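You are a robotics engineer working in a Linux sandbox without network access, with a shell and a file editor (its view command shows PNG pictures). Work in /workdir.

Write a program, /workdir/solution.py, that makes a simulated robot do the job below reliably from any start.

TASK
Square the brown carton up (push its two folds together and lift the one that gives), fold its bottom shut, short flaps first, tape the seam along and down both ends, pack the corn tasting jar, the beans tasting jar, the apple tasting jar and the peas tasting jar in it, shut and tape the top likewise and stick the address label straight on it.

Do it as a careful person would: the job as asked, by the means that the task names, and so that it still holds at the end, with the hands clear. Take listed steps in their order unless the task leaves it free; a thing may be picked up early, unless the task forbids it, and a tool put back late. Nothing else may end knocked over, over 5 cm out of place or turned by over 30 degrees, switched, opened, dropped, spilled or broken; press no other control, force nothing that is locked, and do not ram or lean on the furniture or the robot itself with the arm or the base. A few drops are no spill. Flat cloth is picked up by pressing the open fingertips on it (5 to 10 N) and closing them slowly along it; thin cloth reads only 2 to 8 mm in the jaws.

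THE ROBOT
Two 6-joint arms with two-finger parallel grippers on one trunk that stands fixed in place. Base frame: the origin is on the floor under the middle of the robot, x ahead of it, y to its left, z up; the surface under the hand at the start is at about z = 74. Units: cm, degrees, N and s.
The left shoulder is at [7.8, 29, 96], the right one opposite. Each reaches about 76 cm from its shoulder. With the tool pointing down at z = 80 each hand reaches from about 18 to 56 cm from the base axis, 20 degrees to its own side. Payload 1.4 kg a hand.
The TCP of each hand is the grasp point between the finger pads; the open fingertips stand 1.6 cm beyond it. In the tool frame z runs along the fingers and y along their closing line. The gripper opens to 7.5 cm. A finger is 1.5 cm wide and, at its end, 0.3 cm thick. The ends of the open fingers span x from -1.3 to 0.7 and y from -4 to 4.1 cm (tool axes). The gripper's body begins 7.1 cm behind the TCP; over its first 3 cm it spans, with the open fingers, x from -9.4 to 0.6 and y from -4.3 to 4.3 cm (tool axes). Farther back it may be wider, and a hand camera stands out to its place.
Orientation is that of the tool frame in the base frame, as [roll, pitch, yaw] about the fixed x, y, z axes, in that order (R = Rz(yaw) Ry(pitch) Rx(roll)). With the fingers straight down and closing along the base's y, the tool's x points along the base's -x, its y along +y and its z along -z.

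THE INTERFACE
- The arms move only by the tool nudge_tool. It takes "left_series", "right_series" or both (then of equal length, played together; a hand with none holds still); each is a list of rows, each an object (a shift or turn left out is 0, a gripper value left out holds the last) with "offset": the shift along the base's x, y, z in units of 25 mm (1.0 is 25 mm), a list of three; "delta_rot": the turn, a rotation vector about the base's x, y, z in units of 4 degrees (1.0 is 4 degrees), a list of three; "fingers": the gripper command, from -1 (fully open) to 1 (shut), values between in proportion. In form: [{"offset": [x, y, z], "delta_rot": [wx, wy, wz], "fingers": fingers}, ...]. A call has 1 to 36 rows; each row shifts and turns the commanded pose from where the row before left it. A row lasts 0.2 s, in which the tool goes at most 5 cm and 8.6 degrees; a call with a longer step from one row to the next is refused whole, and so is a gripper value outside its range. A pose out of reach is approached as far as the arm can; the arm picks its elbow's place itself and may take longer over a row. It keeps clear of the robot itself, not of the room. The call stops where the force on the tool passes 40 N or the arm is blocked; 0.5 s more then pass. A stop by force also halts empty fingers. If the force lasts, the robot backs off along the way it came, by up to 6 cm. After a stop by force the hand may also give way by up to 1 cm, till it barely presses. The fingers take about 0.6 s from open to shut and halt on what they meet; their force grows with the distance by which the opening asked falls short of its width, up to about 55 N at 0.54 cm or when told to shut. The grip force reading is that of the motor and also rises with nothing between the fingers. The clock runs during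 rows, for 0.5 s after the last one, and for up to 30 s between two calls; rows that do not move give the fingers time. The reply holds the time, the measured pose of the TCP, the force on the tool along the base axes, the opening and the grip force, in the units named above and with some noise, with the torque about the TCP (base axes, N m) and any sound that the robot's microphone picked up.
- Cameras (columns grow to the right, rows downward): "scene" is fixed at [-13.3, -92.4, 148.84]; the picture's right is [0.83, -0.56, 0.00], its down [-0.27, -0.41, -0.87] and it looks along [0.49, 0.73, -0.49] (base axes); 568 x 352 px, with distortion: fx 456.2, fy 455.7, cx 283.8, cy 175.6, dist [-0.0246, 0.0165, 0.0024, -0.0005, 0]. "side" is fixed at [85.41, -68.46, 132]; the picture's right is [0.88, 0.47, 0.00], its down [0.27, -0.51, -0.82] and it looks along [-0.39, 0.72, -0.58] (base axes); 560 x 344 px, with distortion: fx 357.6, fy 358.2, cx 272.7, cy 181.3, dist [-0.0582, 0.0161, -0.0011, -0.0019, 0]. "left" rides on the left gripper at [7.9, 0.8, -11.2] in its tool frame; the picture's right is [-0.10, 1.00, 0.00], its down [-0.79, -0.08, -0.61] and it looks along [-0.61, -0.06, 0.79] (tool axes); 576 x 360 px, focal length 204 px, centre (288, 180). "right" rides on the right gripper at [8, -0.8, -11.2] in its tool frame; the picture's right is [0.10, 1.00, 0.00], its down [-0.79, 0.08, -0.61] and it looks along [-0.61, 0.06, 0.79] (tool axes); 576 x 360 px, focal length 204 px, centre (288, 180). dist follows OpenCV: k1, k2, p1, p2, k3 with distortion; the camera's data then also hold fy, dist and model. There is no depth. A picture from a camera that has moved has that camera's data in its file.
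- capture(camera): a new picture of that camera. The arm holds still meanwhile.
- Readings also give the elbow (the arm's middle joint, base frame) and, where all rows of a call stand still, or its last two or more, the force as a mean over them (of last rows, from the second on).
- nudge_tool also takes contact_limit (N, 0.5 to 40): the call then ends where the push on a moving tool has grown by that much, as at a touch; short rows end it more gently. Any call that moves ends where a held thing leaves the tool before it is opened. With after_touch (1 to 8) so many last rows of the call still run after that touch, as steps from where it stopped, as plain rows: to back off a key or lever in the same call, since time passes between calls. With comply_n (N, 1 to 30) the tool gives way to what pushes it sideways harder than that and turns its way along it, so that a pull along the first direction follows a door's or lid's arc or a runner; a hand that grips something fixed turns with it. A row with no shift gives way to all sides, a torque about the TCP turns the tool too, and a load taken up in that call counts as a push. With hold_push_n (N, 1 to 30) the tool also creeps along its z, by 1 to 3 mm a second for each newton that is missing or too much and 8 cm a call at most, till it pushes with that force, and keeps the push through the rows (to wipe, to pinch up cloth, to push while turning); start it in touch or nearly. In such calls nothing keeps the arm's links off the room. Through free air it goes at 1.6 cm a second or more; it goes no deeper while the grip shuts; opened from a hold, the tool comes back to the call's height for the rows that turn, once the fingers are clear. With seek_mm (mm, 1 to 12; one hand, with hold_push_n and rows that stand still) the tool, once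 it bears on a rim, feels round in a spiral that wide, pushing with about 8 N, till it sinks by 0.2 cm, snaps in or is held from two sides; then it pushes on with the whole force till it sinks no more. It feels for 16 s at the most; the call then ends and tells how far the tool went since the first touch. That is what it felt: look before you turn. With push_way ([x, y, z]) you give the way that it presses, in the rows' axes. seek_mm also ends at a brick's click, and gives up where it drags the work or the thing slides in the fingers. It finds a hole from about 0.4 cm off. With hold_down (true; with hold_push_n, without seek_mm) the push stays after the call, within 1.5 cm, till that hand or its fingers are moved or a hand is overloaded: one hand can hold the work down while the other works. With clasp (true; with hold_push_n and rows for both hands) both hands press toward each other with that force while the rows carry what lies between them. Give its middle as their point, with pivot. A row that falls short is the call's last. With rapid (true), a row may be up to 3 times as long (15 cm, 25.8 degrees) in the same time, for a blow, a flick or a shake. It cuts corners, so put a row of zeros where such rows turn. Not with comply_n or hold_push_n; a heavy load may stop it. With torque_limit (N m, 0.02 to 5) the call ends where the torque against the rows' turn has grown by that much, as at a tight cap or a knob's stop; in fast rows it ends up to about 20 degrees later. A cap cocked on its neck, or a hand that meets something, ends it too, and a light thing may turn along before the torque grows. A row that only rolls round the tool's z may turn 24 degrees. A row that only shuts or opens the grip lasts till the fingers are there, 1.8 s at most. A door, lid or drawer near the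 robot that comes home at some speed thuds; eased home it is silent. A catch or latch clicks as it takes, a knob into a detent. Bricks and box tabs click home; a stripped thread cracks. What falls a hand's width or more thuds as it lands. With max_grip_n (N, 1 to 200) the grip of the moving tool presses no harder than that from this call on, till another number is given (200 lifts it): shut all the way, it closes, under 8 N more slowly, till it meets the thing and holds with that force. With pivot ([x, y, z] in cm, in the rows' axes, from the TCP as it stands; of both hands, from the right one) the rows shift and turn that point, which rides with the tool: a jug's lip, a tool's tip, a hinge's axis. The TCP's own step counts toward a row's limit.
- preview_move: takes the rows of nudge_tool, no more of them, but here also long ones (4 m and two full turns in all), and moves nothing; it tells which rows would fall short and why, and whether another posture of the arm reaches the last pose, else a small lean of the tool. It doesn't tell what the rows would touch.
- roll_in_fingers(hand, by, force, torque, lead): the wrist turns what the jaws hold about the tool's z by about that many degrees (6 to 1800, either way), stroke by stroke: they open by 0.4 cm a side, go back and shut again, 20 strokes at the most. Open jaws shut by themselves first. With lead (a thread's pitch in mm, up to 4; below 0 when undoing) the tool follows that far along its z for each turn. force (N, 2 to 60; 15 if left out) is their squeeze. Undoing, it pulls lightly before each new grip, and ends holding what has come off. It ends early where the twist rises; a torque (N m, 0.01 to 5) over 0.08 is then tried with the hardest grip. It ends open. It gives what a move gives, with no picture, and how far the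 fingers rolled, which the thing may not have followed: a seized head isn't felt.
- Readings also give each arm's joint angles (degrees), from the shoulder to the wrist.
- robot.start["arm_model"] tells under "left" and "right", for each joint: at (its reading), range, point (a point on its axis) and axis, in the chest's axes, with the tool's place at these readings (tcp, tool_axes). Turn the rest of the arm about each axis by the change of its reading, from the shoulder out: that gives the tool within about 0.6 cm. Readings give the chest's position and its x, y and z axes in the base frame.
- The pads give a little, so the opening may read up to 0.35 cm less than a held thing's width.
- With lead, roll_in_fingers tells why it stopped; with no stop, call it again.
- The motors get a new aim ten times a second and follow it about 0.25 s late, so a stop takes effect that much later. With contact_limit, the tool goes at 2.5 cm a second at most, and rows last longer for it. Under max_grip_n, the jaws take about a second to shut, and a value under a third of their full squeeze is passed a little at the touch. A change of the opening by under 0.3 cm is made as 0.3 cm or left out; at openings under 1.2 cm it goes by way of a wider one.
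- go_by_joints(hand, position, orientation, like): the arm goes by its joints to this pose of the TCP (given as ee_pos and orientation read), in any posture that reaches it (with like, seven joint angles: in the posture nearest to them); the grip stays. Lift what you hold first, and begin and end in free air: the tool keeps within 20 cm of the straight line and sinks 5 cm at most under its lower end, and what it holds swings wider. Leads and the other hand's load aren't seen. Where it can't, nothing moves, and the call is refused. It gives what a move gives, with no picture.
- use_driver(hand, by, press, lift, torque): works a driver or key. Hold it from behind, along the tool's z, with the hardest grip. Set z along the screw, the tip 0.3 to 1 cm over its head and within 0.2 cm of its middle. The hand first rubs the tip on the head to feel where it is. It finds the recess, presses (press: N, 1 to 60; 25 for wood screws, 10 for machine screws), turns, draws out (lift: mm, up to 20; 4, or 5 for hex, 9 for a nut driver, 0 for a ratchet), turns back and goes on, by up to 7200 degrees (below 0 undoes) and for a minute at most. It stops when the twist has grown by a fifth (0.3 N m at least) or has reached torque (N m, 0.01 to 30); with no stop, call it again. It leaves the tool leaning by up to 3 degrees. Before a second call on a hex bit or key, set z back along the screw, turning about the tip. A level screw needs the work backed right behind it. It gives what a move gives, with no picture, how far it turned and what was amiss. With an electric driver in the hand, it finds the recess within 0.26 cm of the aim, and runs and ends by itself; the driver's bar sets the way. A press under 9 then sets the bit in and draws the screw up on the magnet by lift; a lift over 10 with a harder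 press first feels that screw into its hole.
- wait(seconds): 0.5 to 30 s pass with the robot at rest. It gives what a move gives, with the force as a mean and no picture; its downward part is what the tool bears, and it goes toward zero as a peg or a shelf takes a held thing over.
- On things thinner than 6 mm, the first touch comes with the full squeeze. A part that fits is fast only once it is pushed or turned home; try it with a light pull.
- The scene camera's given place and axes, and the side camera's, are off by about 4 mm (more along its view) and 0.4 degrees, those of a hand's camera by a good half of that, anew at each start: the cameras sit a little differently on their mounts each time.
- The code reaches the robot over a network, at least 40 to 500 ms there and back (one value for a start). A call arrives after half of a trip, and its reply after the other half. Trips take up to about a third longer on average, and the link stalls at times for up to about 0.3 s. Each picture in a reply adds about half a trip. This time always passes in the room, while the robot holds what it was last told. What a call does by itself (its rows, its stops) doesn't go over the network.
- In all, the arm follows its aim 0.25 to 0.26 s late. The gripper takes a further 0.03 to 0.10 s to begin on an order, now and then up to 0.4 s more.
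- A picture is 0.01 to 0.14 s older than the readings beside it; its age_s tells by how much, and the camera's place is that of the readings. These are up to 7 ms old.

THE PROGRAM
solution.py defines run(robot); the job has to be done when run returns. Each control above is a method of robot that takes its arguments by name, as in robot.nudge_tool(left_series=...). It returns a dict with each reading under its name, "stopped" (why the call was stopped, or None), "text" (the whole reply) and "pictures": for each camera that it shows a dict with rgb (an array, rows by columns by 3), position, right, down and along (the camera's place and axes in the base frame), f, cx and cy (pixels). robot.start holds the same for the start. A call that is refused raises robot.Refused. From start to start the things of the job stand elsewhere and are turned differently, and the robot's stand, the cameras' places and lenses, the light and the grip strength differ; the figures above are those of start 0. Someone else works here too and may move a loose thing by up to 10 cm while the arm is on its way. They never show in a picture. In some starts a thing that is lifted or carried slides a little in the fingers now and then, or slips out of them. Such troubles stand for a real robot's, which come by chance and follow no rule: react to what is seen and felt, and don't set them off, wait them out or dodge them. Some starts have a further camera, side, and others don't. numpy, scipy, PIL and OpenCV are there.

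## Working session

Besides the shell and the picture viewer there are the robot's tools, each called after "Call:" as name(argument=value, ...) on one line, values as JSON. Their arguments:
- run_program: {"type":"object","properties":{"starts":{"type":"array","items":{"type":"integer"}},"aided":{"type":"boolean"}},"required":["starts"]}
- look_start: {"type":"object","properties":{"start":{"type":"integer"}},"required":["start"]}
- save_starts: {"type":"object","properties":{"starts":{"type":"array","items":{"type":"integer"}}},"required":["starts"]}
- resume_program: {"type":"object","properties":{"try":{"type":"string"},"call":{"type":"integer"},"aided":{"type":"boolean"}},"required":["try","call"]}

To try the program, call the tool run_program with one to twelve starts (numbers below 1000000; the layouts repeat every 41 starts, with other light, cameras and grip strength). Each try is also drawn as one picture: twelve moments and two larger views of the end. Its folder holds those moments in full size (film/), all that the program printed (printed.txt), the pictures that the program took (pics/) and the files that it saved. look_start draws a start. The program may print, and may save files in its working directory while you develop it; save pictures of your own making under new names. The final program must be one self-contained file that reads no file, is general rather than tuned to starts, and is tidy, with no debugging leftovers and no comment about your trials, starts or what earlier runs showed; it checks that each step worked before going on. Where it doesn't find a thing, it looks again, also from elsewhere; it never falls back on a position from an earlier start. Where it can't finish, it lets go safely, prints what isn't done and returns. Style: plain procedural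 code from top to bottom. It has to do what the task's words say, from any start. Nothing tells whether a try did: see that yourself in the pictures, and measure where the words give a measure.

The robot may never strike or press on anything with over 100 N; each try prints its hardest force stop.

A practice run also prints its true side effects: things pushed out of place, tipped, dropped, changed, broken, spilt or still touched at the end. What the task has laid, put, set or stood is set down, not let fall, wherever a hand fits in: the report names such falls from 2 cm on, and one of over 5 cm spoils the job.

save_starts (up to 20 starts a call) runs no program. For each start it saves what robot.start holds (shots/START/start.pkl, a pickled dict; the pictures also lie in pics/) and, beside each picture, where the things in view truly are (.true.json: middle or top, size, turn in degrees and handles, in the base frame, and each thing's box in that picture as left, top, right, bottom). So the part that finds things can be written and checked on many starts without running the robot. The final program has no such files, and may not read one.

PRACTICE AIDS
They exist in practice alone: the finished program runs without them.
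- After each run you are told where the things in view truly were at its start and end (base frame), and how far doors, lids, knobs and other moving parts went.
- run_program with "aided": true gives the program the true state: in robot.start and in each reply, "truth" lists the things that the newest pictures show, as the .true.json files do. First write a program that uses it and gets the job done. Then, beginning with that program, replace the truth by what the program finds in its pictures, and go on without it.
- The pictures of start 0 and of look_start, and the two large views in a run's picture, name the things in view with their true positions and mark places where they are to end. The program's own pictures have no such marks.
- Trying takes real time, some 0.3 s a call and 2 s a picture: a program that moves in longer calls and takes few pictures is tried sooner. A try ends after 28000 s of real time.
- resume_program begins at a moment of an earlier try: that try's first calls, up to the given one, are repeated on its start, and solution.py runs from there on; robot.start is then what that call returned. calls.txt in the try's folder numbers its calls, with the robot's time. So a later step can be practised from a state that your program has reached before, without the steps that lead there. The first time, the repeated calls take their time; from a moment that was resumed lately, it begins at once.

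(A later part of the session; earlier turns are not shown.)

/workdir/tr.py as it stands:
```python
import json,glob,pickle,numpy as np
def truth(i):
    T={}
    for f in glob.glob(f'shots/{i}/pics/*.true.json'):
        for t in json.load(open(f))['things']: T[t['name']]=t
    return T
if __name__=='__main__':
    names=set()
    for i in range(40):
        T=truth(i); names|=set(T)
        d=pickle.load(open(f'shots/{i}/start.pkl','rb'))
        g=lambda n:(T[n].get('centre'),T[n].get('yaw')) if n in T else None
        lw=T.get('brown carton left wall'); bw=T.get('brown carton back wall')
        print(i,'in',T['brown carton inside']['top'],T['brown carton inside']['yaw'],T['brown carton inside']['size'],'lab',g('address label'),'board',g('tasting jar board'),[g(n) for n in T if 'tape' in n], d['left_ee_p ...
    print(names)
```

```bash
cd /workdir && cat src/p9_pack.py src/pa_label.py src/pb_run.py; cat dev.py; cat tmp/sol_main.py
```

```text
# ---------------------------------------------------------------- packing

SLOTS = ((3.8, 3.2), (-3.8, 3.2), (3.8, -3.2), (-3.8, -3.2))
JAR_GRIP = 79.8
JAR_TURNS = np.arange(-90, 91, 15)


def jar_ways(hand, place, turn, lean):
    """The hand above and at a jar that stands at this place."""
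    ahead = bearing(place - SHOULDER[hand])
    R = tool(ahead + turn, lean)
    at = way(footing(place) + JAR_GRIP * Z + 0.3 * level(R[:, 0], 0), R, WIDE)
    return [way(at.p + 7.5 * Z, spin(heading(ahead + 90), -7) @ R, WIDE), shifted(at, 2.5 * Z), at]


def jar_rooms(hand, jar, places, lean):
    """For each place and each turn of the hand, the room that it has at the jar."""
    plans = [jar_ways(hand, place, turn, lean) for place in places for turn in JAR_TURNS]
    rooms = room(hand, plans, solids('table', jar), other=[way_at(OTHER[hand], PARK[OTHER[hand]], WIDE)])
    return np.minimum(rooms, 2).reshape(len(places), -1) - np.abs(JAR_TURNS) / 300 - lean / 80


def jar_grip(hand, jar, place, lean):
    return jar_ways(hand, place, JAR_TURNS[jar_rooms(hand, jar, [place], lean).argmax()], lean)


def take_jar(hand, jar, lean):
    for _ in range(3):
        *above, at = approach(hand, lambda: jar_grip(hand, jar, PLACE[jar], lean), lambda _: look_again(jar, hand))
        go(hand, above[1], at, step=1.2)
        if 4.3 < set_jaws(hand, 0, 5, max_grip_n=200) < 5.7:
            foot = footing(PLACE[jar])
            hold(hand, at, 1.5, foot + 77.9 * Z, [foot + 77.2 * Z], 2.7)
            del SOLID[jar]
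            go(hand, *[shifted(w, gap=0) for w in above[::-1]], step=1.5)
            return
        set_jaws(hand, WIDE)
        go(hand, *above[::-1])
    need(False, 'the %s jar is not gripped' % jar)


def over_foot(hand, foot, R):
    """The waypoint, turned so, at which the held jar stands on this footing."""
    return way(foot + 77.9 * Z - R @ HELD[hand]['middle'], R, 0)


def set_jar_down(hand, down, gap):
    go(hand, shifted(down, 1.5 * Z), step=1.2)
    go(hand, down, way(down.p, down.R, 0, -3.5 * Z), step=0.3)
    del HELD[hand]
    AIM[hand] = down
    set_jaws(hand, gap)


def relay_plan(jar):
    """The room that there is, where the left hand passes the jar on (None: it need not), and how it leans."""
    direct = jar_rooms('right', jar, [PLACE[jar]], 0).max()
    if direct > 0.7:
        return direct, None, 0
    spots = np.array(list(product(range(21, 48, 2), range(-18, 18, 2), [TABLE + 2])))
    off_board = distance(spots, [box(level(PLACE['board'], TABLE), (9, 8.5, 20), spin(Z, PLACE['board'][2]))])
    spots = spots[(on_table(spots) > 4) & (np.abs(off_board) > 3.2) & (distance(spots, solids('table', 'board', jar)) > 4)]
    spots = spots[(norm(spots - SHOULDER['right']) < 53) & (norm(spots - SHOULDER['left']) < 58)]
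    spots = [PLACE[jar], *spots[::1 + len(spots) // 40]]
    right, plans = jar_rooms('right', jar, spots, 0).max(1), [(direct, None, 0)]
    for lean in (0, 12, 24, 36):
        left = jar_rooms('left', jar, spots, lean).max(1)
        plans += [(min(left[0], left[k], right[k]), spots[k], lean) for k in range(1, len(spots))]
    return max(plans, key=lambda plan: plan[0])


def relay_jar(jar, spot, lean):
    park('right')
    take_jar('left', jar, lean)
    *above, at = jar_grip('left', jar, spot, lean)
    travel('left', shifted(above[0], gap=0), step=3)
    set_jar_down('left', over_foot('left', footing(spot), at.R), WIDE)
    note(jar, spot)
    go('left', *above[::-1], step=1.5)
    park('left')


def slot_ways(slot):
    """The right hand's way in over the flaps and down with the jar, its camera over the nearer long flap."""
    def plan(ahead, lean):
        entry = level(origin + ahead * axes[:, 0], 97.3)
        return [way(entry, spin(across, -lean) @ R, 0), way(entry - 6 * Z, spin(across, -lean / 3) @ R, 0),
                shifted(down, 7.3 * Z), down]

    origin, axes = carton_frame()
    R, across = tool(CARTON['state'][2] - 90 * np.sign(slot[1])), heading(bearing(origin - SHOULDER['right']) + 90)
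    down = over_foot('right', level(origin + axes @ level(slot, 0), -0.1), R)
    return plan(*choose('right', plan, product((-3.5, -2), (0, 6, 12, 18)), others(), lambda ahead, lean: lean / 30)[0])


def pack_jar(slot):
    """Packs the next jar, or first one that stands in its way."""
    plans = []
    for jar in JARS:
        if jar in PLACE and not (plans and plans[-1][0] > 0.6):
            plans.append(relay_plan(jar) + (jar,))
    _, spot, lean, jar = max(plans, key=lambda plan: plan[0])
    if spot is not None:
        relay_jar(jar, spot, lean)
    take_jar('right', jar, 0)
    *above, down = approach('right', lambda: slot_ways(slot), see_from_here)
    go('right', *above, step=1.2, turn=4)
    set_jar_down('right', down, 6.1)
    del PLACE[jar]
    go('right', *[shifted(w, gap=6.1) for w in above[::-1]], step=1.5, turn=4)
    views = [look('right')] + fixed_views()
    see_carton('right', 0.7, 6, views)
    origin, axes = carton_frame()
    _, score = fit(views[:1], lambda x: placed(KINDS['jar'].shape, level(origin + axes @ level(x, 0), 0), axes), slot, [0.6, 0.6])
    need(score > 0.2, 'the %s jar is not seen standing in the carton' % jar)
# ---------------------------------------------------------------- labelling

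LABEL = block((0, 0, 0), (5, 3, 0.01))
DROOP = 8       # by so much a pinched label hangs below the line of the fingers


def label_spot():
    """Where the label belongs, as (x, y, yaw): on the left half of the top, along the seam."""
    return CARTON['state'][:3] + 3.3 * heading(CARTON['state'][2] + 90)


def label_way(tip, yaw, tilt, skew, roll, gap=0):
    """The left hand with its fingertips above and below the near end of a label that slopes down by tilt."""
    R = spin(Z, yaw) @ spin(Y, tilt) @ tool(skew, 90, roll)
    return way(tip - R @ [-0.3, 0, 1.6], R, gap)


def peeling_ways(*grip):
    yaw = PLACE['label'][2]
    at = label_way(level(PLACE['label'], 81.7) - 3.4 * heading(yaw), yaw, *grip, 4)
    lifted = [shifted(at, up * Z - back * heading(yaw), 0) for back, up in ((2, 2), (4, 6), (4, 11))]
    return [shifted(at, -5 * at.R[:, 2]), at] + lifted


def laying_ways(place, tilt, *grip):
    """The way from above the place, down about the label's far edge till it lies there, and out from under it."""
    ex, far_edge = heading(place[2]), level(place, carton_top()[2]) + 5 * heading(place[2])
    laid = [label_way(far_edge + 8.35 * (np.sin(slope) * Z - np.cos(slope) * ex), place[2], tilt, *grip)
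            for slope in np.linspace(tilt + DROOP, 6, 4) * DEG]
    clear = [shifted(laid[-1], up * Z - back * ex, 1.3) for back, up in ((0, 0.4), (3.5, 0.6), (5, 5))]
    return [label_way(far_edge - 8.35 * ex + 9 * Z, place[2], tilt - 20, *grip), shifted(laid[0], 1.5 * Z)] + laid + clear


def label_grips():
    """How the left hand is to be held (tilt, skew, roll) at the feeder and over the carton."""
    found = []
    for grip in product(range(-60, 31, 15), (90, -90)):
        peel, peel_room = choose('left', peeling_ways, [(tilt, *grip) for tilt in range(15, 61, 5)], solids('label'),
                                 lambda tilt, *_: tilt / 60, near=[SOLID['label']])
        lay, lay_room = choose('left', lambda *grip: laying_ways(label_spot(), *grip),
                               [(tilt, *grip) for tilt in range(20, 41, 5)], solids('carton'),
                               lambda tilt, *_: tilt / 60, near=[SOLID['carton']])
        found.append((min(peel_room, lay_room, 1) - abs(grip[0]) / 100 - peel[0] / 200, peel, lay))
    return max(found)[1:]


def see_label(views, middle, yaw, slope, loose):
    """Where (x, y, yaw) the label is that should be there and slope so, and how well it is seen."""
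    def model(x):
        return placed(LABEL, x[:3], spin(Z, x[3]) @ spin(Y, x[4]))

    x, score = fit(views, model, np.r_[middle, yaw, slope], [0.5, 0.5, 0.3 * loose, 4, 3 * loose])
    return level(x, x[3]), score


def fetch_label():
    """Peels the label off and holds it over the carton; returns the ways that lay it there."""
    for _ in range(3):
        _, at, *lifted = approach('left', lambda: peeling_ways(*label_grips()[0]), lambda hand: look_again('label', hand))
        peel, grip = label_grips()
        go('left', at, step=1)
        set_jaws('left', 0, 5, max_grip_n=200)
        go('left', *lifted, step=0.6)
        free_end = spin(Z, PLACE['label'][2]) @ spin(Y, peel[0] + DROOP) @ (7.5 * X)
        hold('left', at, 0, at.p, [at.p + free_end], 2.7)
        aimed, slope = label_spot(), grip[0] - 20 + DROOP
        travel('left', laying_ways(aimed, *grip)[0], step=3)
        middle = AIM['left'].p + AIM['left'].R @ [-0.3, 0, 1.6] + spin(Z, aimed[2]) @ spin(Y, slope) @ (3.4 * X)
        del HELD['left']
        SOLID['held label'] = [box(middle, [5, 3, 2], spin(Z, aimed[2]))]
        views = [glance('right', middle, 24, turn) for turn in (0, 50)] + fixed_views()
        del SOLID['held label']
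        seen, score = see_label(views, middle, aimed[2], slope, 1)
        if score > 0.3:
            see_carton(None, 0.7, 1, views)
            return laying_ways(label_spot() - seen + level(middle, aimed[2]), *grip)[1:]
    need(False, 'the label is not gripped')


def rubbing_ways(start, end, gap, turns):
    """The right hand's way down on the label, along it and up."""
    def plan(turn, lean):
        R = tool(place[2] + turn, lean)
        spots = [level(place, carton_top()[2]) + along * heading(place[2]) for along in (start, end)]
        first, last = (way(spot - R @ [0.6, 0, 1.6], R, gap, -9 * Z, spot) for spot in spots)
        return [shifted(first, 4 * Z), shifted(first, 0.7 * Z), first, last, shifted(last, 0.7 * Z), shifted(last, 4 * Z)]

    place = label_spot()
    return plan(*choose('right', plan, product(turns, range(15, 56, 5)), others(),
                        lambda turn, lean: (abs(turn) + abs(lean - 50)) / 100, near=[SOLID['carton']], other=[AIM['left']])[0])


def stick_label():
    *laid, opened, out, clear = fetch_label()
    go('left', *laid, step=0.4)
    above, *pressed, _, _ = rubbing_ways(3, 2, 2.5, range(0, 106, 15))
    travel('right', above)
    go('right', *pressed, step=0.6)
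    go('left', opened, opened, opened, out, step=0.4)
    go('left', clear, step=1)
    go('right', shifted(pressed[-1], 0.7 * Z), above, step=1)
    park('left')
    for gap, start, end in ((3.6, 2, -4.4), (3.6, 4.4, -1), (1.2, 4.4, -4.4)):
        ways = rubbing_ways(start, end, gap, (0, 15))
        travel('right', ways[0])
        go('right', *ways[1:], step=0.5)
    views = [glance('right', carton_top(), 24)] + fixed_views()
    see_carton('right', 0.7, 1, views)
    aimed = label_spot()
    seen, score = see_label(views, level(aimed, carton_top()[2]), aimed[2], 0, 0)
    need(score > 0.3 and (np.abs(seen - aimed) < [1.5, 1.5, 6]).all(), 'the label does not lie straight on the carton')
# ---------------------------------------------------------------- the job

def fold_shut():
    fold_short_flaps()
    fold_long_flaps()


def let_go(hand):
    """Stops pushing, sets down what the hand holds, and takes the hand clear."""
    go(hand, shifted(AIM[hand]), step=0.5)
    if hand in HELD:
        home = shifted(HELD[hand]['home'], gap=0)
        travel(hand, shifted(home, 3 * Z), step=2)
        go(hand, home, step=0.4)
        del HELD[hand]
    set_jaws(hand, min(WIDE, reading(hand, 'grip_width') + 1.5))
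    park(hand)


def run(robot):
    steps = [('finding the things', lambda: find_things(survey())), ('squaring the carton', square_up),
             ('standing it up', lambda: stand_up('on legs')), ('folding its bottom', fold_shut),
             ('taping its bottom', tape_seam), ('turning it over', turn_over)]
    steps += [('packing jar %d' % (k + 1), lambda slot=slot: pack_jar(slot)) for k, slot in enumerate(SLOTS)]
    steps += [('folding the top', fold_shut), ('taping the top', tape_seam), ('sticking the label on', stick_label)]
    connect(robot)
    for k, (_, step) in enumerate(steps):
        try:
            step()
        except (RuntimeError, robot.Refused) as trouble:
            print('Stopped: %s. Not done: %s.' % (trouble, ', '.join(name for name, _ in steps[k:])))
            break
    for hand in HANDS:
        try:
            let_go(hand)
        except (RuntimeError, robot.Refused) as trouble:
            print('The %s hand is not clear: %s.' % (hand, trouble))
import sys,pickle,time,os,traceback
sys.path.insert(0,'/workdir')
import job
from job import *
np.set_printoptions(precision=2,suppress=True,linewidth=170)
TRUE={}
def tone(rgb):
    red, green, blue = cv2.split(np.log(cv2.GaussianBlur(rgb.astype(np.float32), (0, 0), 0.6) + 12))
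    return cv2.merge([green, 3 * (red - green), 1.5 * (green - blue)])
def slim(views): return [{k:(x.astype(np.float16) if k=='clear' else x) for k,x in v.items() if k!='tone'} for v in views]
def fat(views): return [dict(v,clear=v['clear'].astype(np.float32),tone=tone(v['rgb'])) for v in views]
class Spy:
    def __init__(s,robot): s.robot=robot; s.start=robot.start; s.n=0; s.note(robot.start)
    def note(s,r):
        for t in r.get('truth',[]): TRUE[t['name'].replace('brown carton ','')]=dict(t,call=s.n)
        for l in r.get('text','').split('\n'):
            if s.n and l and not l.startswith(('left_','right_','clock','chest','stopped','picture','A new','truth')) and 'joints allow' not in l and not(l.startswith('heard') and 'thud' not in l and 'snap' not in l) and 'left_ee_pos' in r:
                print('  NOTE',s.n,l.replace(' hand out of reach, approached as far as the arm can','').replace('a rip','r')[:200])
    def __getattr__(s,name):
        def call(**kw):
            s.n+=1; r=getattr(s.robot,name)(**kw)
            if name!='capture': r.pop('truth',None); s.moved=s.n
            if r.get('stopped'): print('  STOP',s.n,str(r['stopped'])[:80])
            s.note(r); return r
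        return call
def true_places(T):
    P={}
    if 'inside' in T:
        i=T['inside']; P['flat carton']=np.r_[(np.array(i['top'])+4*heading(i['yaw']+90)+6.75*heading(i['yaw']))[:2],i['yaw']]
    for k,n,d in [('board','tasting jar board',0),('label','address label',90),('gun','red tape gun',0)]+[(j,j+' tasting jar',0) for j in ('corn','beans','apple','peas')]:
        if n in T: P[k]=np.r_[T[n]['centre'][:2],T[n]['yaw']+d]
    return P
def true_carton(tag='',brief=False):
    T={k:t for k,t in TRUE.items() if t['call']>LINK['robot'].moved}; sh=None
    for n in ('left wall','right wall','back wall'):
        if n in T: sh=T[n]['now'] if n!='back wall' else 180-T[n]['now']
    if sh is None: return print(tag,'no truth')
    k=np.cos(sh*DEG)*6.8; s=np.sin(sh*DEG); W={'front':(-k,-6.9*s,4.55),'back':(k,6.9*s,4.55),'left':(-9.7,0,4.2),'right':(9.7,0,4.2)}; A=[]; B=[]
    for w,(a,b,h) in W.items():
        n='brown carton' if w=='front' else w+' wall'
        if n in T: A.append([a,b,0]); B.append(T[n]['centre'])
        for e,sg in (('top',-1),('bottom',1)):
            if '%s %s flap'%(w,e) in T: A.append([a,b,sg*h]); B.append(T['%s %s flap'%(w,e)]['pivot'])
    A=np.array(A); B=np.array(B); M=Rotation.align_vectors(B-B.mean(0),A-A.mean(0))[0].as_matrix(); O=B.mean(0)-M@A.mean(0)
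    o,ax=carton_frame(); end='bottom' if M[:,2]@ax[:,2]>0 else 'top'; f=[]
    for d in (X,Y,-X,-Y):
        w=max(W,key=lambda w:unit(M@[*W[w][:2],0])@ax@d); t=T.get('%s %s flap'%(w,end)); f.append('%d'%round(t['now']) if t else '?')
    x=M[:,0]*np.sign(M[:,0]@ax[:,0]); z=M[:,2]*np.sign(M[:,2]@ax[:,2]); r=Rotation.from_matrix(np.c_[x,np.cross(z,x),z]@ax.T).as_rotvec(degrees=True)
    if brief: return print(tag,'| d%.1f %.1f %.1f r%d %d %d s%d'%(*(O-o)@ax,*r.round(),sh),*f)
    st=CARTON['state']; print(tag,'n%d t%d'%(LINK['robot'].n,LINK['now']['clock']),'est %.1f %.1f y%d s%d'%tuple(st[:4]),*st[4:].round().astype(int),'| true d%.1f %.1f %.1f r%d %d %d s%d'%(*(O-o),*r.round(),sh),*f)
SCORE=[0]
def spy_on():
    f0,s0=job.fit,job.see_carton
    def fit(*a,**k):
        r=f0(*a,**k); SCORE[0]=r[1]; return r
    def see(*a,**k):
        try: return s0(*a,**k)
        finally: true_carton('see %.2f'%SCORE[0])
    job.fit,job.see_carton=fit,see; n0=job.send; l0=job.settle
    def trace(*a): print(LINK['robot'].n,*a,file=open('trace.txt','a'))
    def send(tracks,*a,**k):
        r=n0(tracks,*a,**k); f=[x.name for x in traceback.extract_stack() if x.name not in('send','go','move','both')][-1]
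        trace(f,*['%s tip%s d%s F%s T%s w%.1f'%(h[0],(here(h).p+1.6*here(h).R[:,2]).round(1),(here(h).p-AIM[h].p).round(1),reading(h,'force').round().astype(int),reading(h,'wrist_torque').round(1),reading(h,'grip_width')) for h in tracks]); return r
    def settle(v,k,p):
        r=l0(v,k,p); trace('settle',k,len(v),r[0].round(1),'%.2f'%r[1]); return r
    k0=job.look
    def look_(c):
        r=k0(c); pickle.dump((LINK['robot'].n,{k:v for k,v in LINK['now'].items() if k[:4] in('left','righ')},{k:getattr(job,k) for k in STATE}),open('looks.pkl','ab')); return r
    job.send,job.settle,job.look=send,settle,look_
STATE=('SENT','AIM','HELD','FAULT','PLACE','SOLID','CARTON')
def save(name):
    pickle.dump(({k:getattr(job,k) for k in STATE},{k:v for k,v in LINK.items() if k not in('robot','now')},LINK['robot'].n,LINK['now']['clock']),open('state_%s.pkl'%name,'wb')); print('== %s n%d t%d'%(name,LINK['robot'].n,LINK['now']['clock']))
def restore(robot):
    import glob
    for f in sorted(glob.glob('/workdir/runs/*/state_*.pkl'),reverse=True):
        S,L,n,t=pickle.load(open(f,'rb'))
        if abs(t-robot.start['clock'])<0.25 and all(norm(S['SENT'][h][0]-robot.start[h+'_ee_pos'])<6 for h in HANDS):
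            for k in STATE: getattr(job,k).clear(); getattr(job,k).update(S[k])
            LINK.update(L,robot=robot,now=robot.start); robot.n=robot.moved=n; return f.split('state_')[1][:-4]
    raise RuntimeError('no state for %s'%robot.start['clock'])
def practise(robot,steps):
    out=sys.stdout; sys.stdout=open('log.txt','w',1)
    try: r=practise_(robot,steps)
    finally: sys.stdout=out
    print(r)
def practise_(robot,steps):
    robot=Spy(robot); spy_on(); names=[n for n,_ in steps]
    if robot.start['clock']>1: steps=steps[names.index(restore(robot))+1:]
    else: connect(robot)
    for n,f in steps:
        try: f()
        except Exception as e:
            m=' '.join(['FAILED',n,'n%d'%robot.n,repr(e)[:200]]+['%s:%d'%(x.name,x.lineno) for x in traceback.extract_tb(e.__traceback__)[1:] if 'job' in x.filename and x.name not in('need','go','move')]); print(m); save('failed'); [look(h) for h in HANDS]; fixed_views(); 'state' in CARTON and true_carton('end'); return m
        LINK['now']=robot.wait(seconds=0.5); save(n)
    return 'done'
def short(tag=''):
    for c in ('scene','side','left','right'):
        if c in LINK['cameras']:
            LINK['robot'].capture(camera=c)
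            if sum(t['call']>LINK['robot'].moved for k,t in TRUE.items() if 'flap' in k)>=7: break
    true_carton(tag,True)
def watch(*names,every=99):
    m0=job.move
    def move(ways,**k):
        if not any(x.name in names for x in traceback.extract_stack()[-4:]): return m0(ways,**k)
        for i in range(0,len(list(ways.values())[0]),every):
            r=m0({h:w[i:i+every] for h,w in ways.items()},**k); o,ax=carton_frame()
            short(' '.join('%s%s F%s'%(h[0],((here(h).p+1.6*here(h).R[:,2]-o)@ax).round(1),(reading(h,'force')@ax).round().astype(int)) for h in ways).replace('  ',' ').replace('[ ','['))
        return r
    job.move=move
def log_rolls():
    r0=job.roll
    def roll(*a,**k):
        r=r0(*a,**k); o,ax=held_frame('right',here('right')); A=carton_frame()[1]; side=((o+ax@ROLLER-carton_top())@A)[1]
        print(LINK['robot'].n,*['%g'%x for x in np.round(a[-1],1)],'-> %.1f %.1f y%.1f'%(*r,side),'F%d %d'%tuple((reading('right','force')@A)[::2]),'T%.2f'%(reading('right','wrist_torque')@A)[1],'l%d'%(np.arcsin(ax[:,0]@A[:,0])/DEG),'a%d %d'%tuple((ax[:,2]@A)[::2]/DEG),'rip'*LINK['now']['text'].split('heard')[-1].count(' rip')*heard('rip'),'snap'*heard('snap')); return r
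    job.roll=roll
def log_checks():
    t0=job.tape_shown
    def ts(*a):
        r=t0(*a); print('shown',r.round(2)); return r
    job.tape_shown=ts
    h0=job.see_in_hand
    def sih(hand,kind,*a):
        b=HELD[hand]['frame']; r=h0(hand,kind,*a); c=HELD[hand]['frame']; m=np.array([0,0,KINDS[kind].height])
        print('inhand',kind,'%.2f'%r,(c[0]+c[1]@m-b[0]-b[1]@m).round(1),Rotation.from_matrix(c[1]@b[1].T).as_rotvec(degrees=True).round()); return r
    job.see_in_hand=sih
def steps():
    return ([('found',lambda:find_things(survey())),('squared',job.square_up),('stood',lambda:job.stand_up('on legs')),('short',job.fold_short_flaps),('folded',job.fold_long_flaps),
      ('taped',job.tape_seam),('turned',job.turn_over)]+[(j,lambda k=k:job.pack_jar(k)) for j,k in zip(JARS,SLOTS)]
      +[('drawn',lambda:job.draw_carton(PLACE['work'])),('short2',job.fold_short_flaps),('folded2',job.fold_long_flaps),('taped2',job.tape_seam)]+([('labelled',job.stick_label)] if hasattr(job,'stick_label') else []))

def log_label():
    s0=job.see_label
    def sl(v,m,y,*a):
        r=s0(v,m,y,*a); t=TRUE['address label']; print('label n%d'%LINK['robot'].n,'exp',m.round(1),round(y,1),'seen',r[0].round(1),'%.2f'%r[1],'true',t['centre'],t['yaw']+90,t['foot_top_z'],t['call']); return r
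    job.see_label=sl
import sys; sys.path.insert(0,'/workdir')
from dev import *
def run(robot):
    log_checks(); log_label()
    practise(robot,steps())
```

```bash
cd /workdir && for s in 82 83 118 103; do echo "--- $s"; cut -c1-170 runs/125_start$s/log.txt | tail -22; done
```

```text
--- 82
see 0.45 n330 t632 est 45.1 -15.5 y7 s89 -1 1 -2 -3 | true d0.2 -0.3 0.0 r0 0 0 s91 0 1 -1 -23
== corn n331 t634
see 0.48 n355 t676 est 45.2 -15.5 y7 s89 2 2 -3 3 | true d0.1 -0.4 0.0 r0 0 0 s91 0 1 -1 -23
see 0.46 n364 t690 est 45.1 -15.5 y7 s89 0 2 -3 5 | true d0.1 -0.3 0.0 r0 0 0 s91 0 1 -1 -23
== beans n365 t693
see 0.45 n389 t731 est 45.1 -15.5 y7 s89 3 1 -3 5 | true d0.1 -0.4 0.0 r0 0 0 s91 0 1 -1 -23
see 0.45 n398 t746 est 45.2 -15.3 y8 s88 0 2 -3 4 | true d0.1 -0.5 0.0 r0 0 -1 s91 0 1 -1 -23
== apple n399 t749
see 0.46 n423 t789 est 45.1 -15.4 y8 s88 2 2 -3 3 | true d0.2 -0.4 0.0 r0 0 -1 s91 0 1 -1 -23
see 0.45 n432 t803 est 45.1 -15.3 y8 s88 0 3 -4 4 | true d0.1 -0.5 0.0 r0 0 -1 s91 0 1 -2 -23
== peas n433 t806
see 0.48 n438 t809 est 45.0 -15.4 y6 s90 2 1 -2 5 | true d0.2 -0.4 0.0 r0 0 1 s91 0 1 -2 -23
see 0.44 n448 t827 est 45.1 -15.5 y8 s88 1 2 -3 7 | true d0.2 -0.3 0.0 r0 0 -1 s91 0 1 -2 -25
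see 0.47 n453 t833 est 45.0 -15.3 y6 s90 3 2 -1 3 | true d0.3 -0.6 0.0 r0 0 1 s91 0 1 -2 -25
see 0.48 n467 t858 est 45.1 -15.4 y7 s88 0 2 -2 5 | true d0.1 -0.4 0.0 r0 0 0 s91 0 1 -2 -25
see 0.48 n472 t873 est 45.0 -15.3 y7 s89 2 3 -1 4 | true d0.3 -0.5 0.0 r0 0 0 s91 0 1 -2 -25
see 0.48 n486 t897 est 45.1 -15.5 y7 s88 0 1 -2 6 | true d0.2 -0.3 0.0 r0 0 0 s91 0 1 -2 -25
see 0.48 n491 t911 est 45.1 -15.4 y7 s89 2 2 -2 1 | true d0.2 -0.4 0.0 r0 0 0 s91 0 1 -2 -25
see 0.49 n505 t937 est 45.1 -15.4 y7 s88 1 2 -2 5 | true d0.2 -0.4 0.0 r0 0 0 s91 0 1 -2 -25
FAILED drawn n505 RuntimeError('the carton does not go where it is drawn') draw_carton:1354
== failed n505 t937
end n509 t937 est 45.1 -15.4 y7 s88 1 2 -2 5 | true d0.2 -0.4 0.0 r0 0 0 s91 0 1 -2 -25
--- 83
see 0.45 n370 t672 est 45.1 -16.4 y6 s89 2 3 0 -27 | true d0.8 -0.8 0.1 r0 0 0 s91 1 1 -2 -24
== corn n371 t674
see 0.47 n395 t716 est 45.1 -16.5 y6 s89 2 3 0 -27 | true d0.8 -0.7 0.1 r0 0 0 s91 1 1 -2 -24
see 0.45 n404 t729 est 45.0 -16.5 y6 s89 2 3 -5 -27 | true d0.7 -0.7 0.1 r0 0 0 s91 1 1 -4 -24
== beans n405 t732
see 0.46 n429 t768 est 45.0 -16.7 y6 s89 1 2 -4 -26 | true d0.8 -0.5 0.1 r0 0 0 s91 1 1 -4 -24
see 0.45 n438 t783 est 45.1 -16.4 y7 s89 1 2 -6 -28 | true d0.6 -0.7 0.1 r0 0 0 s91 1 1 -4 -24
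== apple n439 t786
see 0.47 n450 t801 est 45.0 -16.6 y6 s89 2 1 -5 -27 | true d0.8 -0.6 0.1 r0 0 0 s91 1 1 -4 -24
see 0.46 n459 t815 est 45.1 -16.4 y7 s89 1 1 -7 -28 | true d0.6 -0.7 0.1 r0 0 0 s91 1 1 -4 -24
== peas n460 t817
see 0.48 n465 t821 est 44.9 -16.6 y7 s90 2 0 -7 -26 | true d0.8 -0.6 0.1 r0 0 0 s91 1 1 -4 -24
see 0.47 n479 t843 est 44.6 -16.8 y7 s88 1 -2 0 -25 | true d1.1 -0.3 0.1 r0 0 -1 s91 1 1 -4 -24
see 0.48 n484 t856 est 44.8 -16.6 y6 s89 2 -1 -1 -26 | true d0.9 -0.5 0.1 r0 0 0 s91 1 1 -4 -24
see 0.47 n498 t879 est 44.8 -16.6 y7 s89 3 0 -2 -26 | true d0.9 -0.5 0.1 r0 0 0 s91 1 1 -4 -24
see 0.48 n503 t893 est 45.0 -16.6 y6 s90 3 -1 -2 -25 | true d0.7 -0.5 0.1 r0 0 0 s91 1 1 -4 -24
see 0.47 n517 t915 est 44.8 -16.5 y7 s88 2 0 -2 -27 | true d0.9 -0.6 0.1 r0 0 0 s91 1 1 -4 -24
see 0.48 n522 t931 est 45.0 -16.5 y6 s90 3 0 -2 -26 | true d0.7 -0.6 0.1 r0 0 0 s91 1 1 -4 -24
see 0.46 n536 t954 est 44.6 -16.9 y7 s89 1 -3 0 -24 | true d1.1 -0.2 0.1 r0 0 0 s91 1 1 -4 -24
FAILED drawn n536 RuntimeError('the carton does not go where it is drawn') draw_carton:1354
== failed n536 t954
end n540 t954 est 44.6 -16.9 y7 s89 1 -3 0 -24 | true d1.1 -0.2 0.1 r0 0 0 s91 1 1 -4 -24
--- 118
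see 0.50 n361 t610 est 45.0 -17.3 y6 s88 1 1 -3 -25 | true d-0.3 0.3 0.0 r0 0 1 s91 0 0 -1 -24
== corn n362 t612
see 0.51 n386 t649 est 45.0 -17.3 y7 s87 0 0 -2 -25 | true d-0.3 0.3 0.0 r0 0 0 s91 0 0 -1 -24
see 0.49 n395 t662 est 45.0 -17.3 y7 s87 0 0 -3 -25 | true d-0.3 0.3 0.0 r0 0 0 s91 0 0 -2 -24
== beans n396 t663
see 0.50 n420 t698 est 44.9 -17.3 y7 s88 2 1 -3 -25 | true d-0.2 0.3 0.0 r0 0 0 s91 0 0 -2 -24
see 0.47 n429 t712 est 44.8 -17.1 y7 s89 2 2 -2 -26 | true d-0.1 0.1 0.0 r0 0 0 s91 0 0 -2 -24
== apple n430 t713
see 0.50 n454 t750 est 44.8 -17.2 y7 s89 2 1 -2 -26 | true d-0.1 0.2 0.0 r0 0 0 s91 0 0 -2 -24
see 0.46 n463 t762 est 44.9 -17.2 y7 s87 2 -1 -3 -25 | true d-0.3 0.3 0.0 r0 0 1 s91 0 0 -2 -24
== peas n464 t764
see 0.50 n469 t767 est 44.7 -17.1 y7 s89 2 1 -2 -25 | true d-0.1 0.3 0.0 r0 0 1 s91 0 0 -2 -24
see 0.47 n483 t786 est 44.7 -17.2 y9 s87 2 -1 -1 -24 | true d-0.1 0.3 0.0 r0 0 -1 s91 0 0 -2 -24
see 0.50 n488 t797 est 44.6 -17.1 y8 s88 2 0 -2 -26 | true d-0.1 0.2 0.0 r0 0 0 s91 0 0 -2 -24
see 0.48 n502 t817 est 44.7 -17.2 y8 s87 2 0 -1 -25 | true d-0.1 0.3 0.0 r0 0 -1 s91 0 0 -2 -24
see 0.49 n507 t829 est 44.6 -17.2 y8 s88 1 0 -2 -26 | true d-0.1 0.3 0.0 r0 0 -1 s91 0 0 -2 -24
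see 0.48 n521 t849 est 44.8 -17.3 y8 s87 2 -1 -1 -26 | true d-0.2 0.4 0.0 r0 0 0 s91 0 0 -2 -24
see 0.50 n526 t862 est 44.7 -17.1 y8 s89 2 1 -2 -27 | true d-0.1 0.2 0.0 r0 0 0 s91 0 0 -2 -24
see 0.42 n536 t878 est 44.9 -17.1 y7 s88 2 1 4 -26 | true d-0.3 0.2 0.0 r0 0 1 s91 0 0 -2 -24
FAILED drawn n536 RuntimeError('the carton does not go where it is drawn') draw_carton:1354
== failed n536 t878
end n540 t878 est 44.9 -17.1 y7 s88 2 1 4 -26 | true d-0.3 0.2 0.0 r0 0 1 s91 0 0 -2 -24
--- 103
see 0.48 n461 t812 est 46.0 -23.2 y-30 s89 85 51 85 53 | true d0.1 0.4 0.0 r0 0 0 s89 87 52 87 52
== folded2 n462 t813
see 0.42 n468 t820 est 46.2 -23.2 y-31 s88 86 51 83 51 | true d-0.0 0.3 0.0 r0 0 0 s89 87 52 87 52
see 0.45 n477 t833 est 48.1 -19.0 y4 s90 86 51 84 52 | true d0.2 0.3 0.0 r0 0 0 s89 87 51 87 52
see 0.48 n483 t837 est 48.2 -19.0 y3 s90 89 51 85 51 | true d0.1 0.3 0.0 r0 0 1 s89 87 51 87 52
see 0.47 n492 t850 est 48.6 -19.0 y0 s89 86 51 86 52 | true d0.2 0.4 0.0 r0 0 0 s89 87 51 87 52
inhand gun 0.45 [-0.2  0.  -0.2] [ 0.  1. -0.]
see 0.52 n505 t864 est 48.7 -18.9 y0 s89 86 52 85 51 | true d0.1 0.3 0.0 r0 0 0 s89 87 51 87 52
inhand gun 0.39 [ 0.2  0.  -0.1] [-0.  0. -0.]
see 0.40 n513 t877 est 48.1 -19.2 y0 s92 90 90 88 90 | true d0.7 0.6 0.0 r0 0 0 s89 90 90 90 90
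  NOTE 530 heard: rip, rip, snap, rip
  NOTE 532 heard: snap
inhand gun 0.48 [-0. -0.  0.] [ 0. -0.  0.]
see 0.35 n549 t963 est 49.0 -19.0 y0 s91 89 88 89 92 | true d-0.1 0.4 0.0 r0 0 0 s89 90 90 90 90
shown [1.48 1.41 1.34 1.32 1.37 1.4 ]
shown [1.36 1.26 1.33 1.39 1.44 1.36]
== taped2 n550 t973
label n564 exp [ 48.9 -15.7  91.7] 0.1 seen [ 48.7 -15.9   0.1] 0.49 true [48.6, -15.6, 91.6] 1.0 [90.5, 92.8] 564
see 0.40 n564 t995 est 49.1 -21.3 y0 s87 90 90 89 90 | true d-0.2 2.7 0.0 r0 0 0 s89 90 90 90 90
see 0.35 n588 t1058 est 49.1 -21.3 y0 s88 90 90 88 90 | true d-0.3 2.7 0.0 r0 0 0 s89 90 90 90 90
label n588 exp [ 49.1 -18.   83.4] 0.1 seen [ 48.9 -17.6   0.7] 0.42 true [50.6, -17.2, 83.5] 1.0 [83.4, 83.5] 588
== labelled n589 t1065
```

```bash
cd /workdir && cat mock.py; cat tmp/t11.py; cat tt.sh; cat ed.py
```

```text
from dev import *
class Mock:
    def __init__(s,start=0):
        d=pickle.load(open('/workdir/shots/%d/start.pkl'%start,'rb')); s.start=d; s.t=0; s.n=0; s.stop=0.3; s.w={h:7.5 for h in HANDS}
        s.P={h:(np.array(d[h+'_ee_pos']),Rotation.from_euler('xyz',d[h+'_orientation'],degrees=True)) for h in HANDS}
    def reply(s):
        r={'stopped':None,'text':'','clock':s.t}
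        for h in HANDS: r.update({h+'_ee_pos':s.P[h][0],h+'_orientation':s.P[h][1].as_euler('xyz',degrees=True),h+'_grip_width':s.w[h],h+'_force':[0,0,0],h+'_wrist_torque':[0,0,0],h+'_grip_force':0})
        return r
    def nudge_tool(s,**kw):
        s.n+=1
        for h in HANDS:
            for row in kw.get(h+'_series',[]):
                assert norm(np.array(row['offset']))<=2 and norm(np.array(row['delta_rot']))<=2.15 and len(kw[h+'_series'])<=36
                s.P[h]=(s.P[h][0]+2.5*np.array(row['offset']),Rotation.from_rotvec(4*np.array(row['delta_rot']),degrees=True)*s.P[h][1]); s.w[h]=max((1-row['fingers'])*3.75,s.stop)
        for h in HANDS:
            if h+'_series' in kw and AIM[h].push.any():
                q=joints_for(h,*SENT[h])[0]-SERVO_GIVE*joint_torques(h,commanded(h,AIM[h])[1],AIM[h].push); p,R=frames(h,q)[:2]; s.P[h]=(p,Rotation.from_matrix(R))
            elif h+'_series' in kw: s.P[h]=(SENT[h][0],Rotation.from_matrix(SENT[h][1]))
        s.t+=0.7+0.2*max(len(kw.get(h+'_series',[])) for h in HANDS); return s.reply()
    def wait(s,seconds): s.t+=seconds; return s.reply()
    def capture(s,camera): return {'pictures':s.start['pictures']}
from tr import truth
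def scene(s):
    "the things of a layout, from the saved truth"
    for d in (AIM,HELD,PLACE,SOLID,CARTON): d.clear()
    connect(Mock(s)); P=true_places({k.replace('brown carton ',''):t for k,t in truth(s).items()}); R=pickle.load(open('/workdir/tmp/rooms.pkl','rb'))[s]
    P.setdefault('gun',R['gun'])
    for j in JARS: P.setdefault(j,P['board'])
    for n,p in P.items(): note(n,p)
    c=PLACE['corner']=R['corner']; A=spin(Z,c[2]); SOLID['table']=[box([60,0,64],[60,120,10])]; SOLID['wall']=[box(level(c,100)+9*A[:,1],[100,10,60],A)]
    B=A@spin(Y,31); SOLID['placard']=[box(np.maximum(level(c,74)+A@[45,-67,0],[63,-99,0])+B@[3,0,15],[3,23,16],B)]
    for h in HANDS: 
        w=way_at(h,PARK[h],7.5); LINK['robot'].P[h]=(w.p,Rotation.from_matrix(w.R)); LINK['now']=LINK['robot'].reply(); take_as_aim(h)
def blind():
    job.look=lambda c:None; job.look_again=lambda *a:0; job.locate=lambda v,k,p,*a,**kw:(p,1)
    def see(hand,loose=1,folds=6,views=None):
        if not views: glance(hand,carton_frame()[0])
        return 0
    job.norm_=job.norm
    job.see_carton=see; c0=job.choose
    def ch(*a,**k):
        r=c0(*a,**k); CH[sys._getframe(1).f_code.co_name+':%d'%sys._getframe(1).f_lineno+a[0][0]]=r; return r
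    job.choose=ch
CH={}
def load(run,name,s=0):
    S,L,n,t=pickle.load(open('/workdir/runs/%s/state_%s.pkl'%(run,name),'rb')); scene(s); blind()
    for k in STATE: getattr(job,k).clear(); getattr(job,k).update(S[k])
    LINK.update(L)
    for h in HANDS: LINK['robot'].P[h]=(SENT[h][0],Rotation.from_matrix(SENT[h][1]))
    LINK['now']=LINK['robot'].reply()
def why(hand,ways,other=None,boxes=None):
    w=stack(ways); _,q,sp=commanded(hand,w); A=arm_balls(hand,q,w.gap); out=['spare',sp.round().astype(int),'own %.1f'%A[2].min(),'box %.1f'%(distance(A[0],boxes or others())-A[1]).min(),'q',q[sp.argmin()].round().astype(int)]
    if other:
        o=stack(other); B=arm_balls(OTHER[hand],commanded(OTHER[hand],o)[1],o.gap); b=between(A,B); k=b.argmin(); f=lambda r:r+1.5*(r>3.5)
        D=norm(A[0][k][:,None]-B[0][min(k,len(other)-1)])-f(A[1])[:,None]-f(B[1]); out+=['apart %.1f'%b.min(),k,*np.unravel_index(D.argmin(),D.shape)]
    print(hand,*out)
def verbose():
    c0=job.choose; L=[]
    def ch(*a,**k):
        r=c0(*a,**k); L.append('%s%s%.1f'%(a[0][0],str(r[0]).replace(' ',''),r[1])); return r
    r0=job.clasping_rooms
    def cr(*a):
        r=r0(*a); L.append('cl%d:%.1f'%(r.argmax(),r.max())); return r
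    s0=job.send
    def send(tracks,*a,**k):
        f=[x.name+':%d'%x.lineno for x in traceback.extract_stack() if x.name not in('send','go','move','both','roll')][-1]
        for h,t in tracks.items():
            w=stack(t); _,q,sp=commanded(h,w); A=arm_balls(h,q,w.gap); o=stack(tracks.get(OTHER[h],[AIM[OTHER[h]]])); b=between(A,arm_balls(OTHER[h],commanded(OTHER[h],o)[1],o.gap)).min()
            if (sp.min()<2 or A[2].min()<0.3 or b<0.5) and not f.startswith('travel'): L.append('!%s %s sp%.0f own%.1f ap%.1f'%(f,h[0],sp.min(),A[2].min(),b))
        return s0(tracks,*a,**k)
    ro=job.roll; job.roll=lambda *a,**k:ro(*a,**k)-[0.5*(a[-1][1]>0.1),0]
    job.choose,job.clasping_rooms,job.send=ch,cr,send; job.see_in_hand=lambda *a:1; job.heard=lambda s:2 if s=='rip' else HEAR(); return L
HEAR=lambda c=[0]:(c.__setitem__(0,c[0]+1),c[0]%4==0)[1]
def attempt(f):
    try: f(); return ''
    except RuntimeError as x: return str(x)+str([f.name+':%d'%f.lineno for f in traceback.extract_tb(x.__traceback__)[2:-1]])
def blame(hand,ways,skip=('table','flat carton','carton')):
    w=stack(ways); _,q,sp=commanded(hand,w); c,r,own=arm_balls(hand,q,w.gap); D={n:distance(c,B)-r for n,B in SOLID.items() if n not in skip}; n=min(D,key=lambda n:D[n].min())
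    return '%s sp%d@%d own%.1f %s %.1f@%s'%(hand[0],sp.min(),sp.argmin(),own.min(),n,D[n].min(),tuple(int(x) for x in np.unravel_index(D[n].argmin(),D[n].shape)))
from mock import *
blind(); L=verbose(); job.seam_is_taped=lambda:True; job.fit=lambda *a:(0,1); job.see_label=lambda v,m,y,*a:(level(m,y),1)
def bad(): return [l[:50] for l in dict.fromkeys(L) if l[0]=='!' and 'r sp2' not in l or l[0]!='!' and float(re.split('[):]',l)[-1])<0.1]
def quiet(name):
    f=getattr(job,name)
    def g(*a):
        n=len(L); r=f(*a); del L[n:]; return r
    setattr(job,name,g)
for n in ('squaring_place','tipping_plan','label_grips'): quiet(n)
upto=int(sys.argv[1])
for s in map(int,sys.argv[2:]):
    scene(s); o=[]; t=time.time()
    for n,f in steps()[1:upto]:
        L.clear(); LINK['robot'].stop=1.9 if 'taped' in n else 5.1 if n in JARS else .3
        e=attempt(f)
        if bad() or e: o+=[n.upper(),*bad(),e]
        if e: break
    print(s,'%ds'%(time.time()-t),*o,flush=True)
#!/bin/bash
# tt.sh run from to
awk -v a=$2 -v b=$3 '$1>=a && $1<=b' runs/$1/trace.txt | sed -E 's/ ([lr]) tip/ \1/g; s/ +/ /g; s/\[ /[/g; s/-?0\. /0 /g; s/-?0\.\]/0]/g' | cut -c1-170
def edit(f,*pairs):
    import glob; f=glob.glob('/workdir/src/p%s*'%f)[0]; s=open(f).read()
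    for p in pairs:
        if len(p)==2: assert p[0] in s,(f,p[0]); s=s.replace(*p)
        else: a=s.index(p[0]); b=s.index(p[1],a) if p[1] else len(s); s=s[:a]+p[2]+s[b:]
    open(f,'w').write(s)
```

```bash
cd /workdir && for s in 82 83 85 118 103; do echo "--- $s"; cut -c1-170 runs/125_start$s/log.txt | sed -n '/== taped /,/== corn/p'; done; sed -n '/== peas/,/== short2/p' runs/125_start103/log.txt
```

```text
--- 82
== taped n254 t486
see 0.36 n264 t499 est 44.3 -8.6 y8 s90 90 90 90 91 | true d0.4 -0.2 -0.1 r-2 0 -1 s91 90 90 90 90
see 0.44 n274 t529 est 37.7 -11.4 y-5 s88 -4 -1 -3 0 | true d0.3 -0.1 0.0 r-1 0 0 s91 0 -23 1 1
see 0.48 n279 t534 est 37.7 -11.3 y-6 s90 0 8 -5 -1 | true d0.3 -0.2 0.0 r-1 0 0 s91 0 -23 1 1
see 0.44 n296 t571 est 44.9 -15.6 y6 s89 3 -1 -2 -1 | true d0.3 -0.1 0.0 r0 0 0 s91 1 1 -1 -23
== turned n297 t573
see 0.48 n321 t616 est 45.0 -15.3 y6 s90 3 2 -3 -4 | true d0.1 -0.4 0.0 r0 0 0 s91 1 1 -1 -23
see 0.45 n330 t632 est 45.1 -15.5 y7 s89 -1 1 -2 -3 | true d0.2 -0.3 0.0 r0 0 0 s91 0 1 -1 -23
== corn n331 t634
--- 83
== taped n286 t521
see 0.34 n296 t532 est 46.0 -12.5 y6 s89 92 93 93 92 | true d1.2 -0.1 -0.1 r-2 0 -3 s91 ? 90 90 90
see 0.44 n306 t560 est 33.2 -15.7 y14 s89 1 2 -3 -1 | true d0.5 -0.5 0.0 r-1 0 2 s91 -1 -24 1 1
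see 0.48 n311 t564 est 33.0 -15.9 y15 s90 -3 6 -1 0 | true d0.7 -0.4 0.0 r-1 0 1 s91 -1 -24 1 1
see 0.42 n327 t598 est 45.0 -16.7 y7 s89 3 1 -4 -25 | true d0.9 -0.5 0.1 r0 0 0 s91 1 1 -2 -24
== turned n328 t600
see 0.46 n361 t657 est 45.1 -16.5 y6 s89 3 3 0 -28 | true d0.7 -0.7 0.1 r0 0 0 s91 1 1 -2 -24
see 0.45 n370 t672 est 45.1 -16.4 y6 s89 2 3 0 -27 | true d0.8 -0.8 0.1 r0 0 0 s91 1 1 -2 -24
== corn n371 t674
--- 85
== taped n268 t562
see 0.39 n278 t576 est 44.1 -8.6 y8 s89 90 88 89 89 | true d0.3 0.1 -0.1 r-2 0 -1 s90 90 90 90 90
see 0.42 n288 t608 est 29.1 -8.6 y-8 s89 1 0 0 1 | true d0.3 0.1 0.0 r0 0 0 s90 -1 -23 ? 1
see 0.44 n293 t615 est 29.3 -8.7 y-9 s89 -3 -5 -2 -1 | true d0.1 0.2 0.0 r0 0 1 s90 -1 -23 1 1
  STOP 296 stopped in row 3 (right hand): the held thing left the tool; the commanded pose 
see 0.44 n310 t652 est 45.0 -16.7 y5 s89 2 2 -5 -26 | true d-0.0 -0.0 0.1 r1 0 0 s90 1 1 -1 -23
== turned n311 t655
see 0.46 n322 t669 est 45.0 -16.7 y5 s89 2 1 -4 -26 | true d-0.0 -0.0 0.1 r1 0 0 s90 1 1 -1 -23
see 0.48 n331 t687 est 44.9 -16.6 y5 s90 0 1 -4 -25 | true d0.0 -0.1 0.1 r0 0 0 s90 1 1 -1 -23
== corn n332 t690
--- 118
== taped n285 t482
see 0.45 n295 t493 est 44.5 -8.9 y8 s91 87 91 90 74 | true d-0.1 0.5 -0.1 r-2 0 0 s91 90 90 90 90
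see 0.41 n305 t520 est 35.7 -12.0 y-6 s89 -4 0 -2 1 | true d-0.3 0.3 0.0 r-2 0 0 s91 -1 -24 1 0
see 0.45 n310 t524 est 35.5 -12.1 y-7 s88 -1 -4 -3 2 | true d-0.1 0.3 0.0 r-2 0 0 s91 -1 -24 1 0
see 0.47 n327 t554 est 45.1 -17.3 y6 s88 3 1 -2 -25 | true d-0.4 0.3 0.0 r0 0 0 s91 1 0 -1 -24
== turned n328 t556
see 0.50 n352 t596 est 45.1 -17.3 y6 s88 4 0 -3 -25 | true d-0.4 0.3 0.0 r0 0 0 s91 1 0 -1 -24
see 0.50 n361 t610 est 45.0 -17.3 y6 s88 1 1 -3 -25 | true d-0.3 0.3 0.0 r0 0 1 s91 0 0 -1 -24
== corn n362 t612
--- 103
== taped n254 t474
see 0.43 n260 t481 est 48.3 -19.9 y-8 s89 86 90 86 84 | true d0.2 0.3 0.1 r0 0 1 s89 90 90 90 90
see 0.41 n270 t500 est 33.2 -16.5 y-2 s87 1 2 -2 -1 | true d0.2 0.2 -0.0 r0 0 1 s89 1 0 ? 0
see 0.46 n275 t504 est 33.2 -16.2 y-2 s90 -2 -1 -2 -3 | true d0.2 -0.1 -0.0 r0 0 1 s89 1 0 1 0
  STOP 278 stopped in row 1 (right hand): the held thing left the tool; the commanded pose 
see 0.45 n293 t542 est 46.2 -19.0 y2 s89 0 -1 -6 1 | true d0.0 0.3 0.0 r0 0 0 s89 1 0 -4 0
== turned n294 t543
see 0.48 n305 t561 est 46.2 -19.1 y2 s89 2 -2 -6 2 | true d0.1 0.5 0.0 r0 0 0 s89 1 0 -4 0
see 0.48 n314 t575 est 46.1 -19.2 y2 s89 1 -3 -5 2 | true d0.2 0.5 0.0 r0 0 1 s89 1 0 -4 0
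== corn n315 t576
== peas n378 t664
see 0.44 n383 t667 est 46.3 -19.0 y2 s90 2 -3 -6 2 | true d-0.1 0.3 0.0 r0 0 0 s89 1 0 -4 0
see 0.45 n393 t682 est 46.3 -22.6 y-26 s89 2 -2 -7 0 | true d0.0 0.4 0.0 r0 0 0 s89 1 0 -4 -1
== drawn n394 t684
see 0.46 n406 t703 est 46.6 -22.7 y-27 s89 50 0 -7 -1 | true d-0.0 0.4 0.0 r0 0 1 s89 49 0 -1 -1
see 0.36 n415 t721 est 46.5 -22.9 y-27 s88 54 -1 100 -2 | true d0.1 0.6 0.0 r0 0 1 s89 62 0 101 -1
== short2 n418 t735
```

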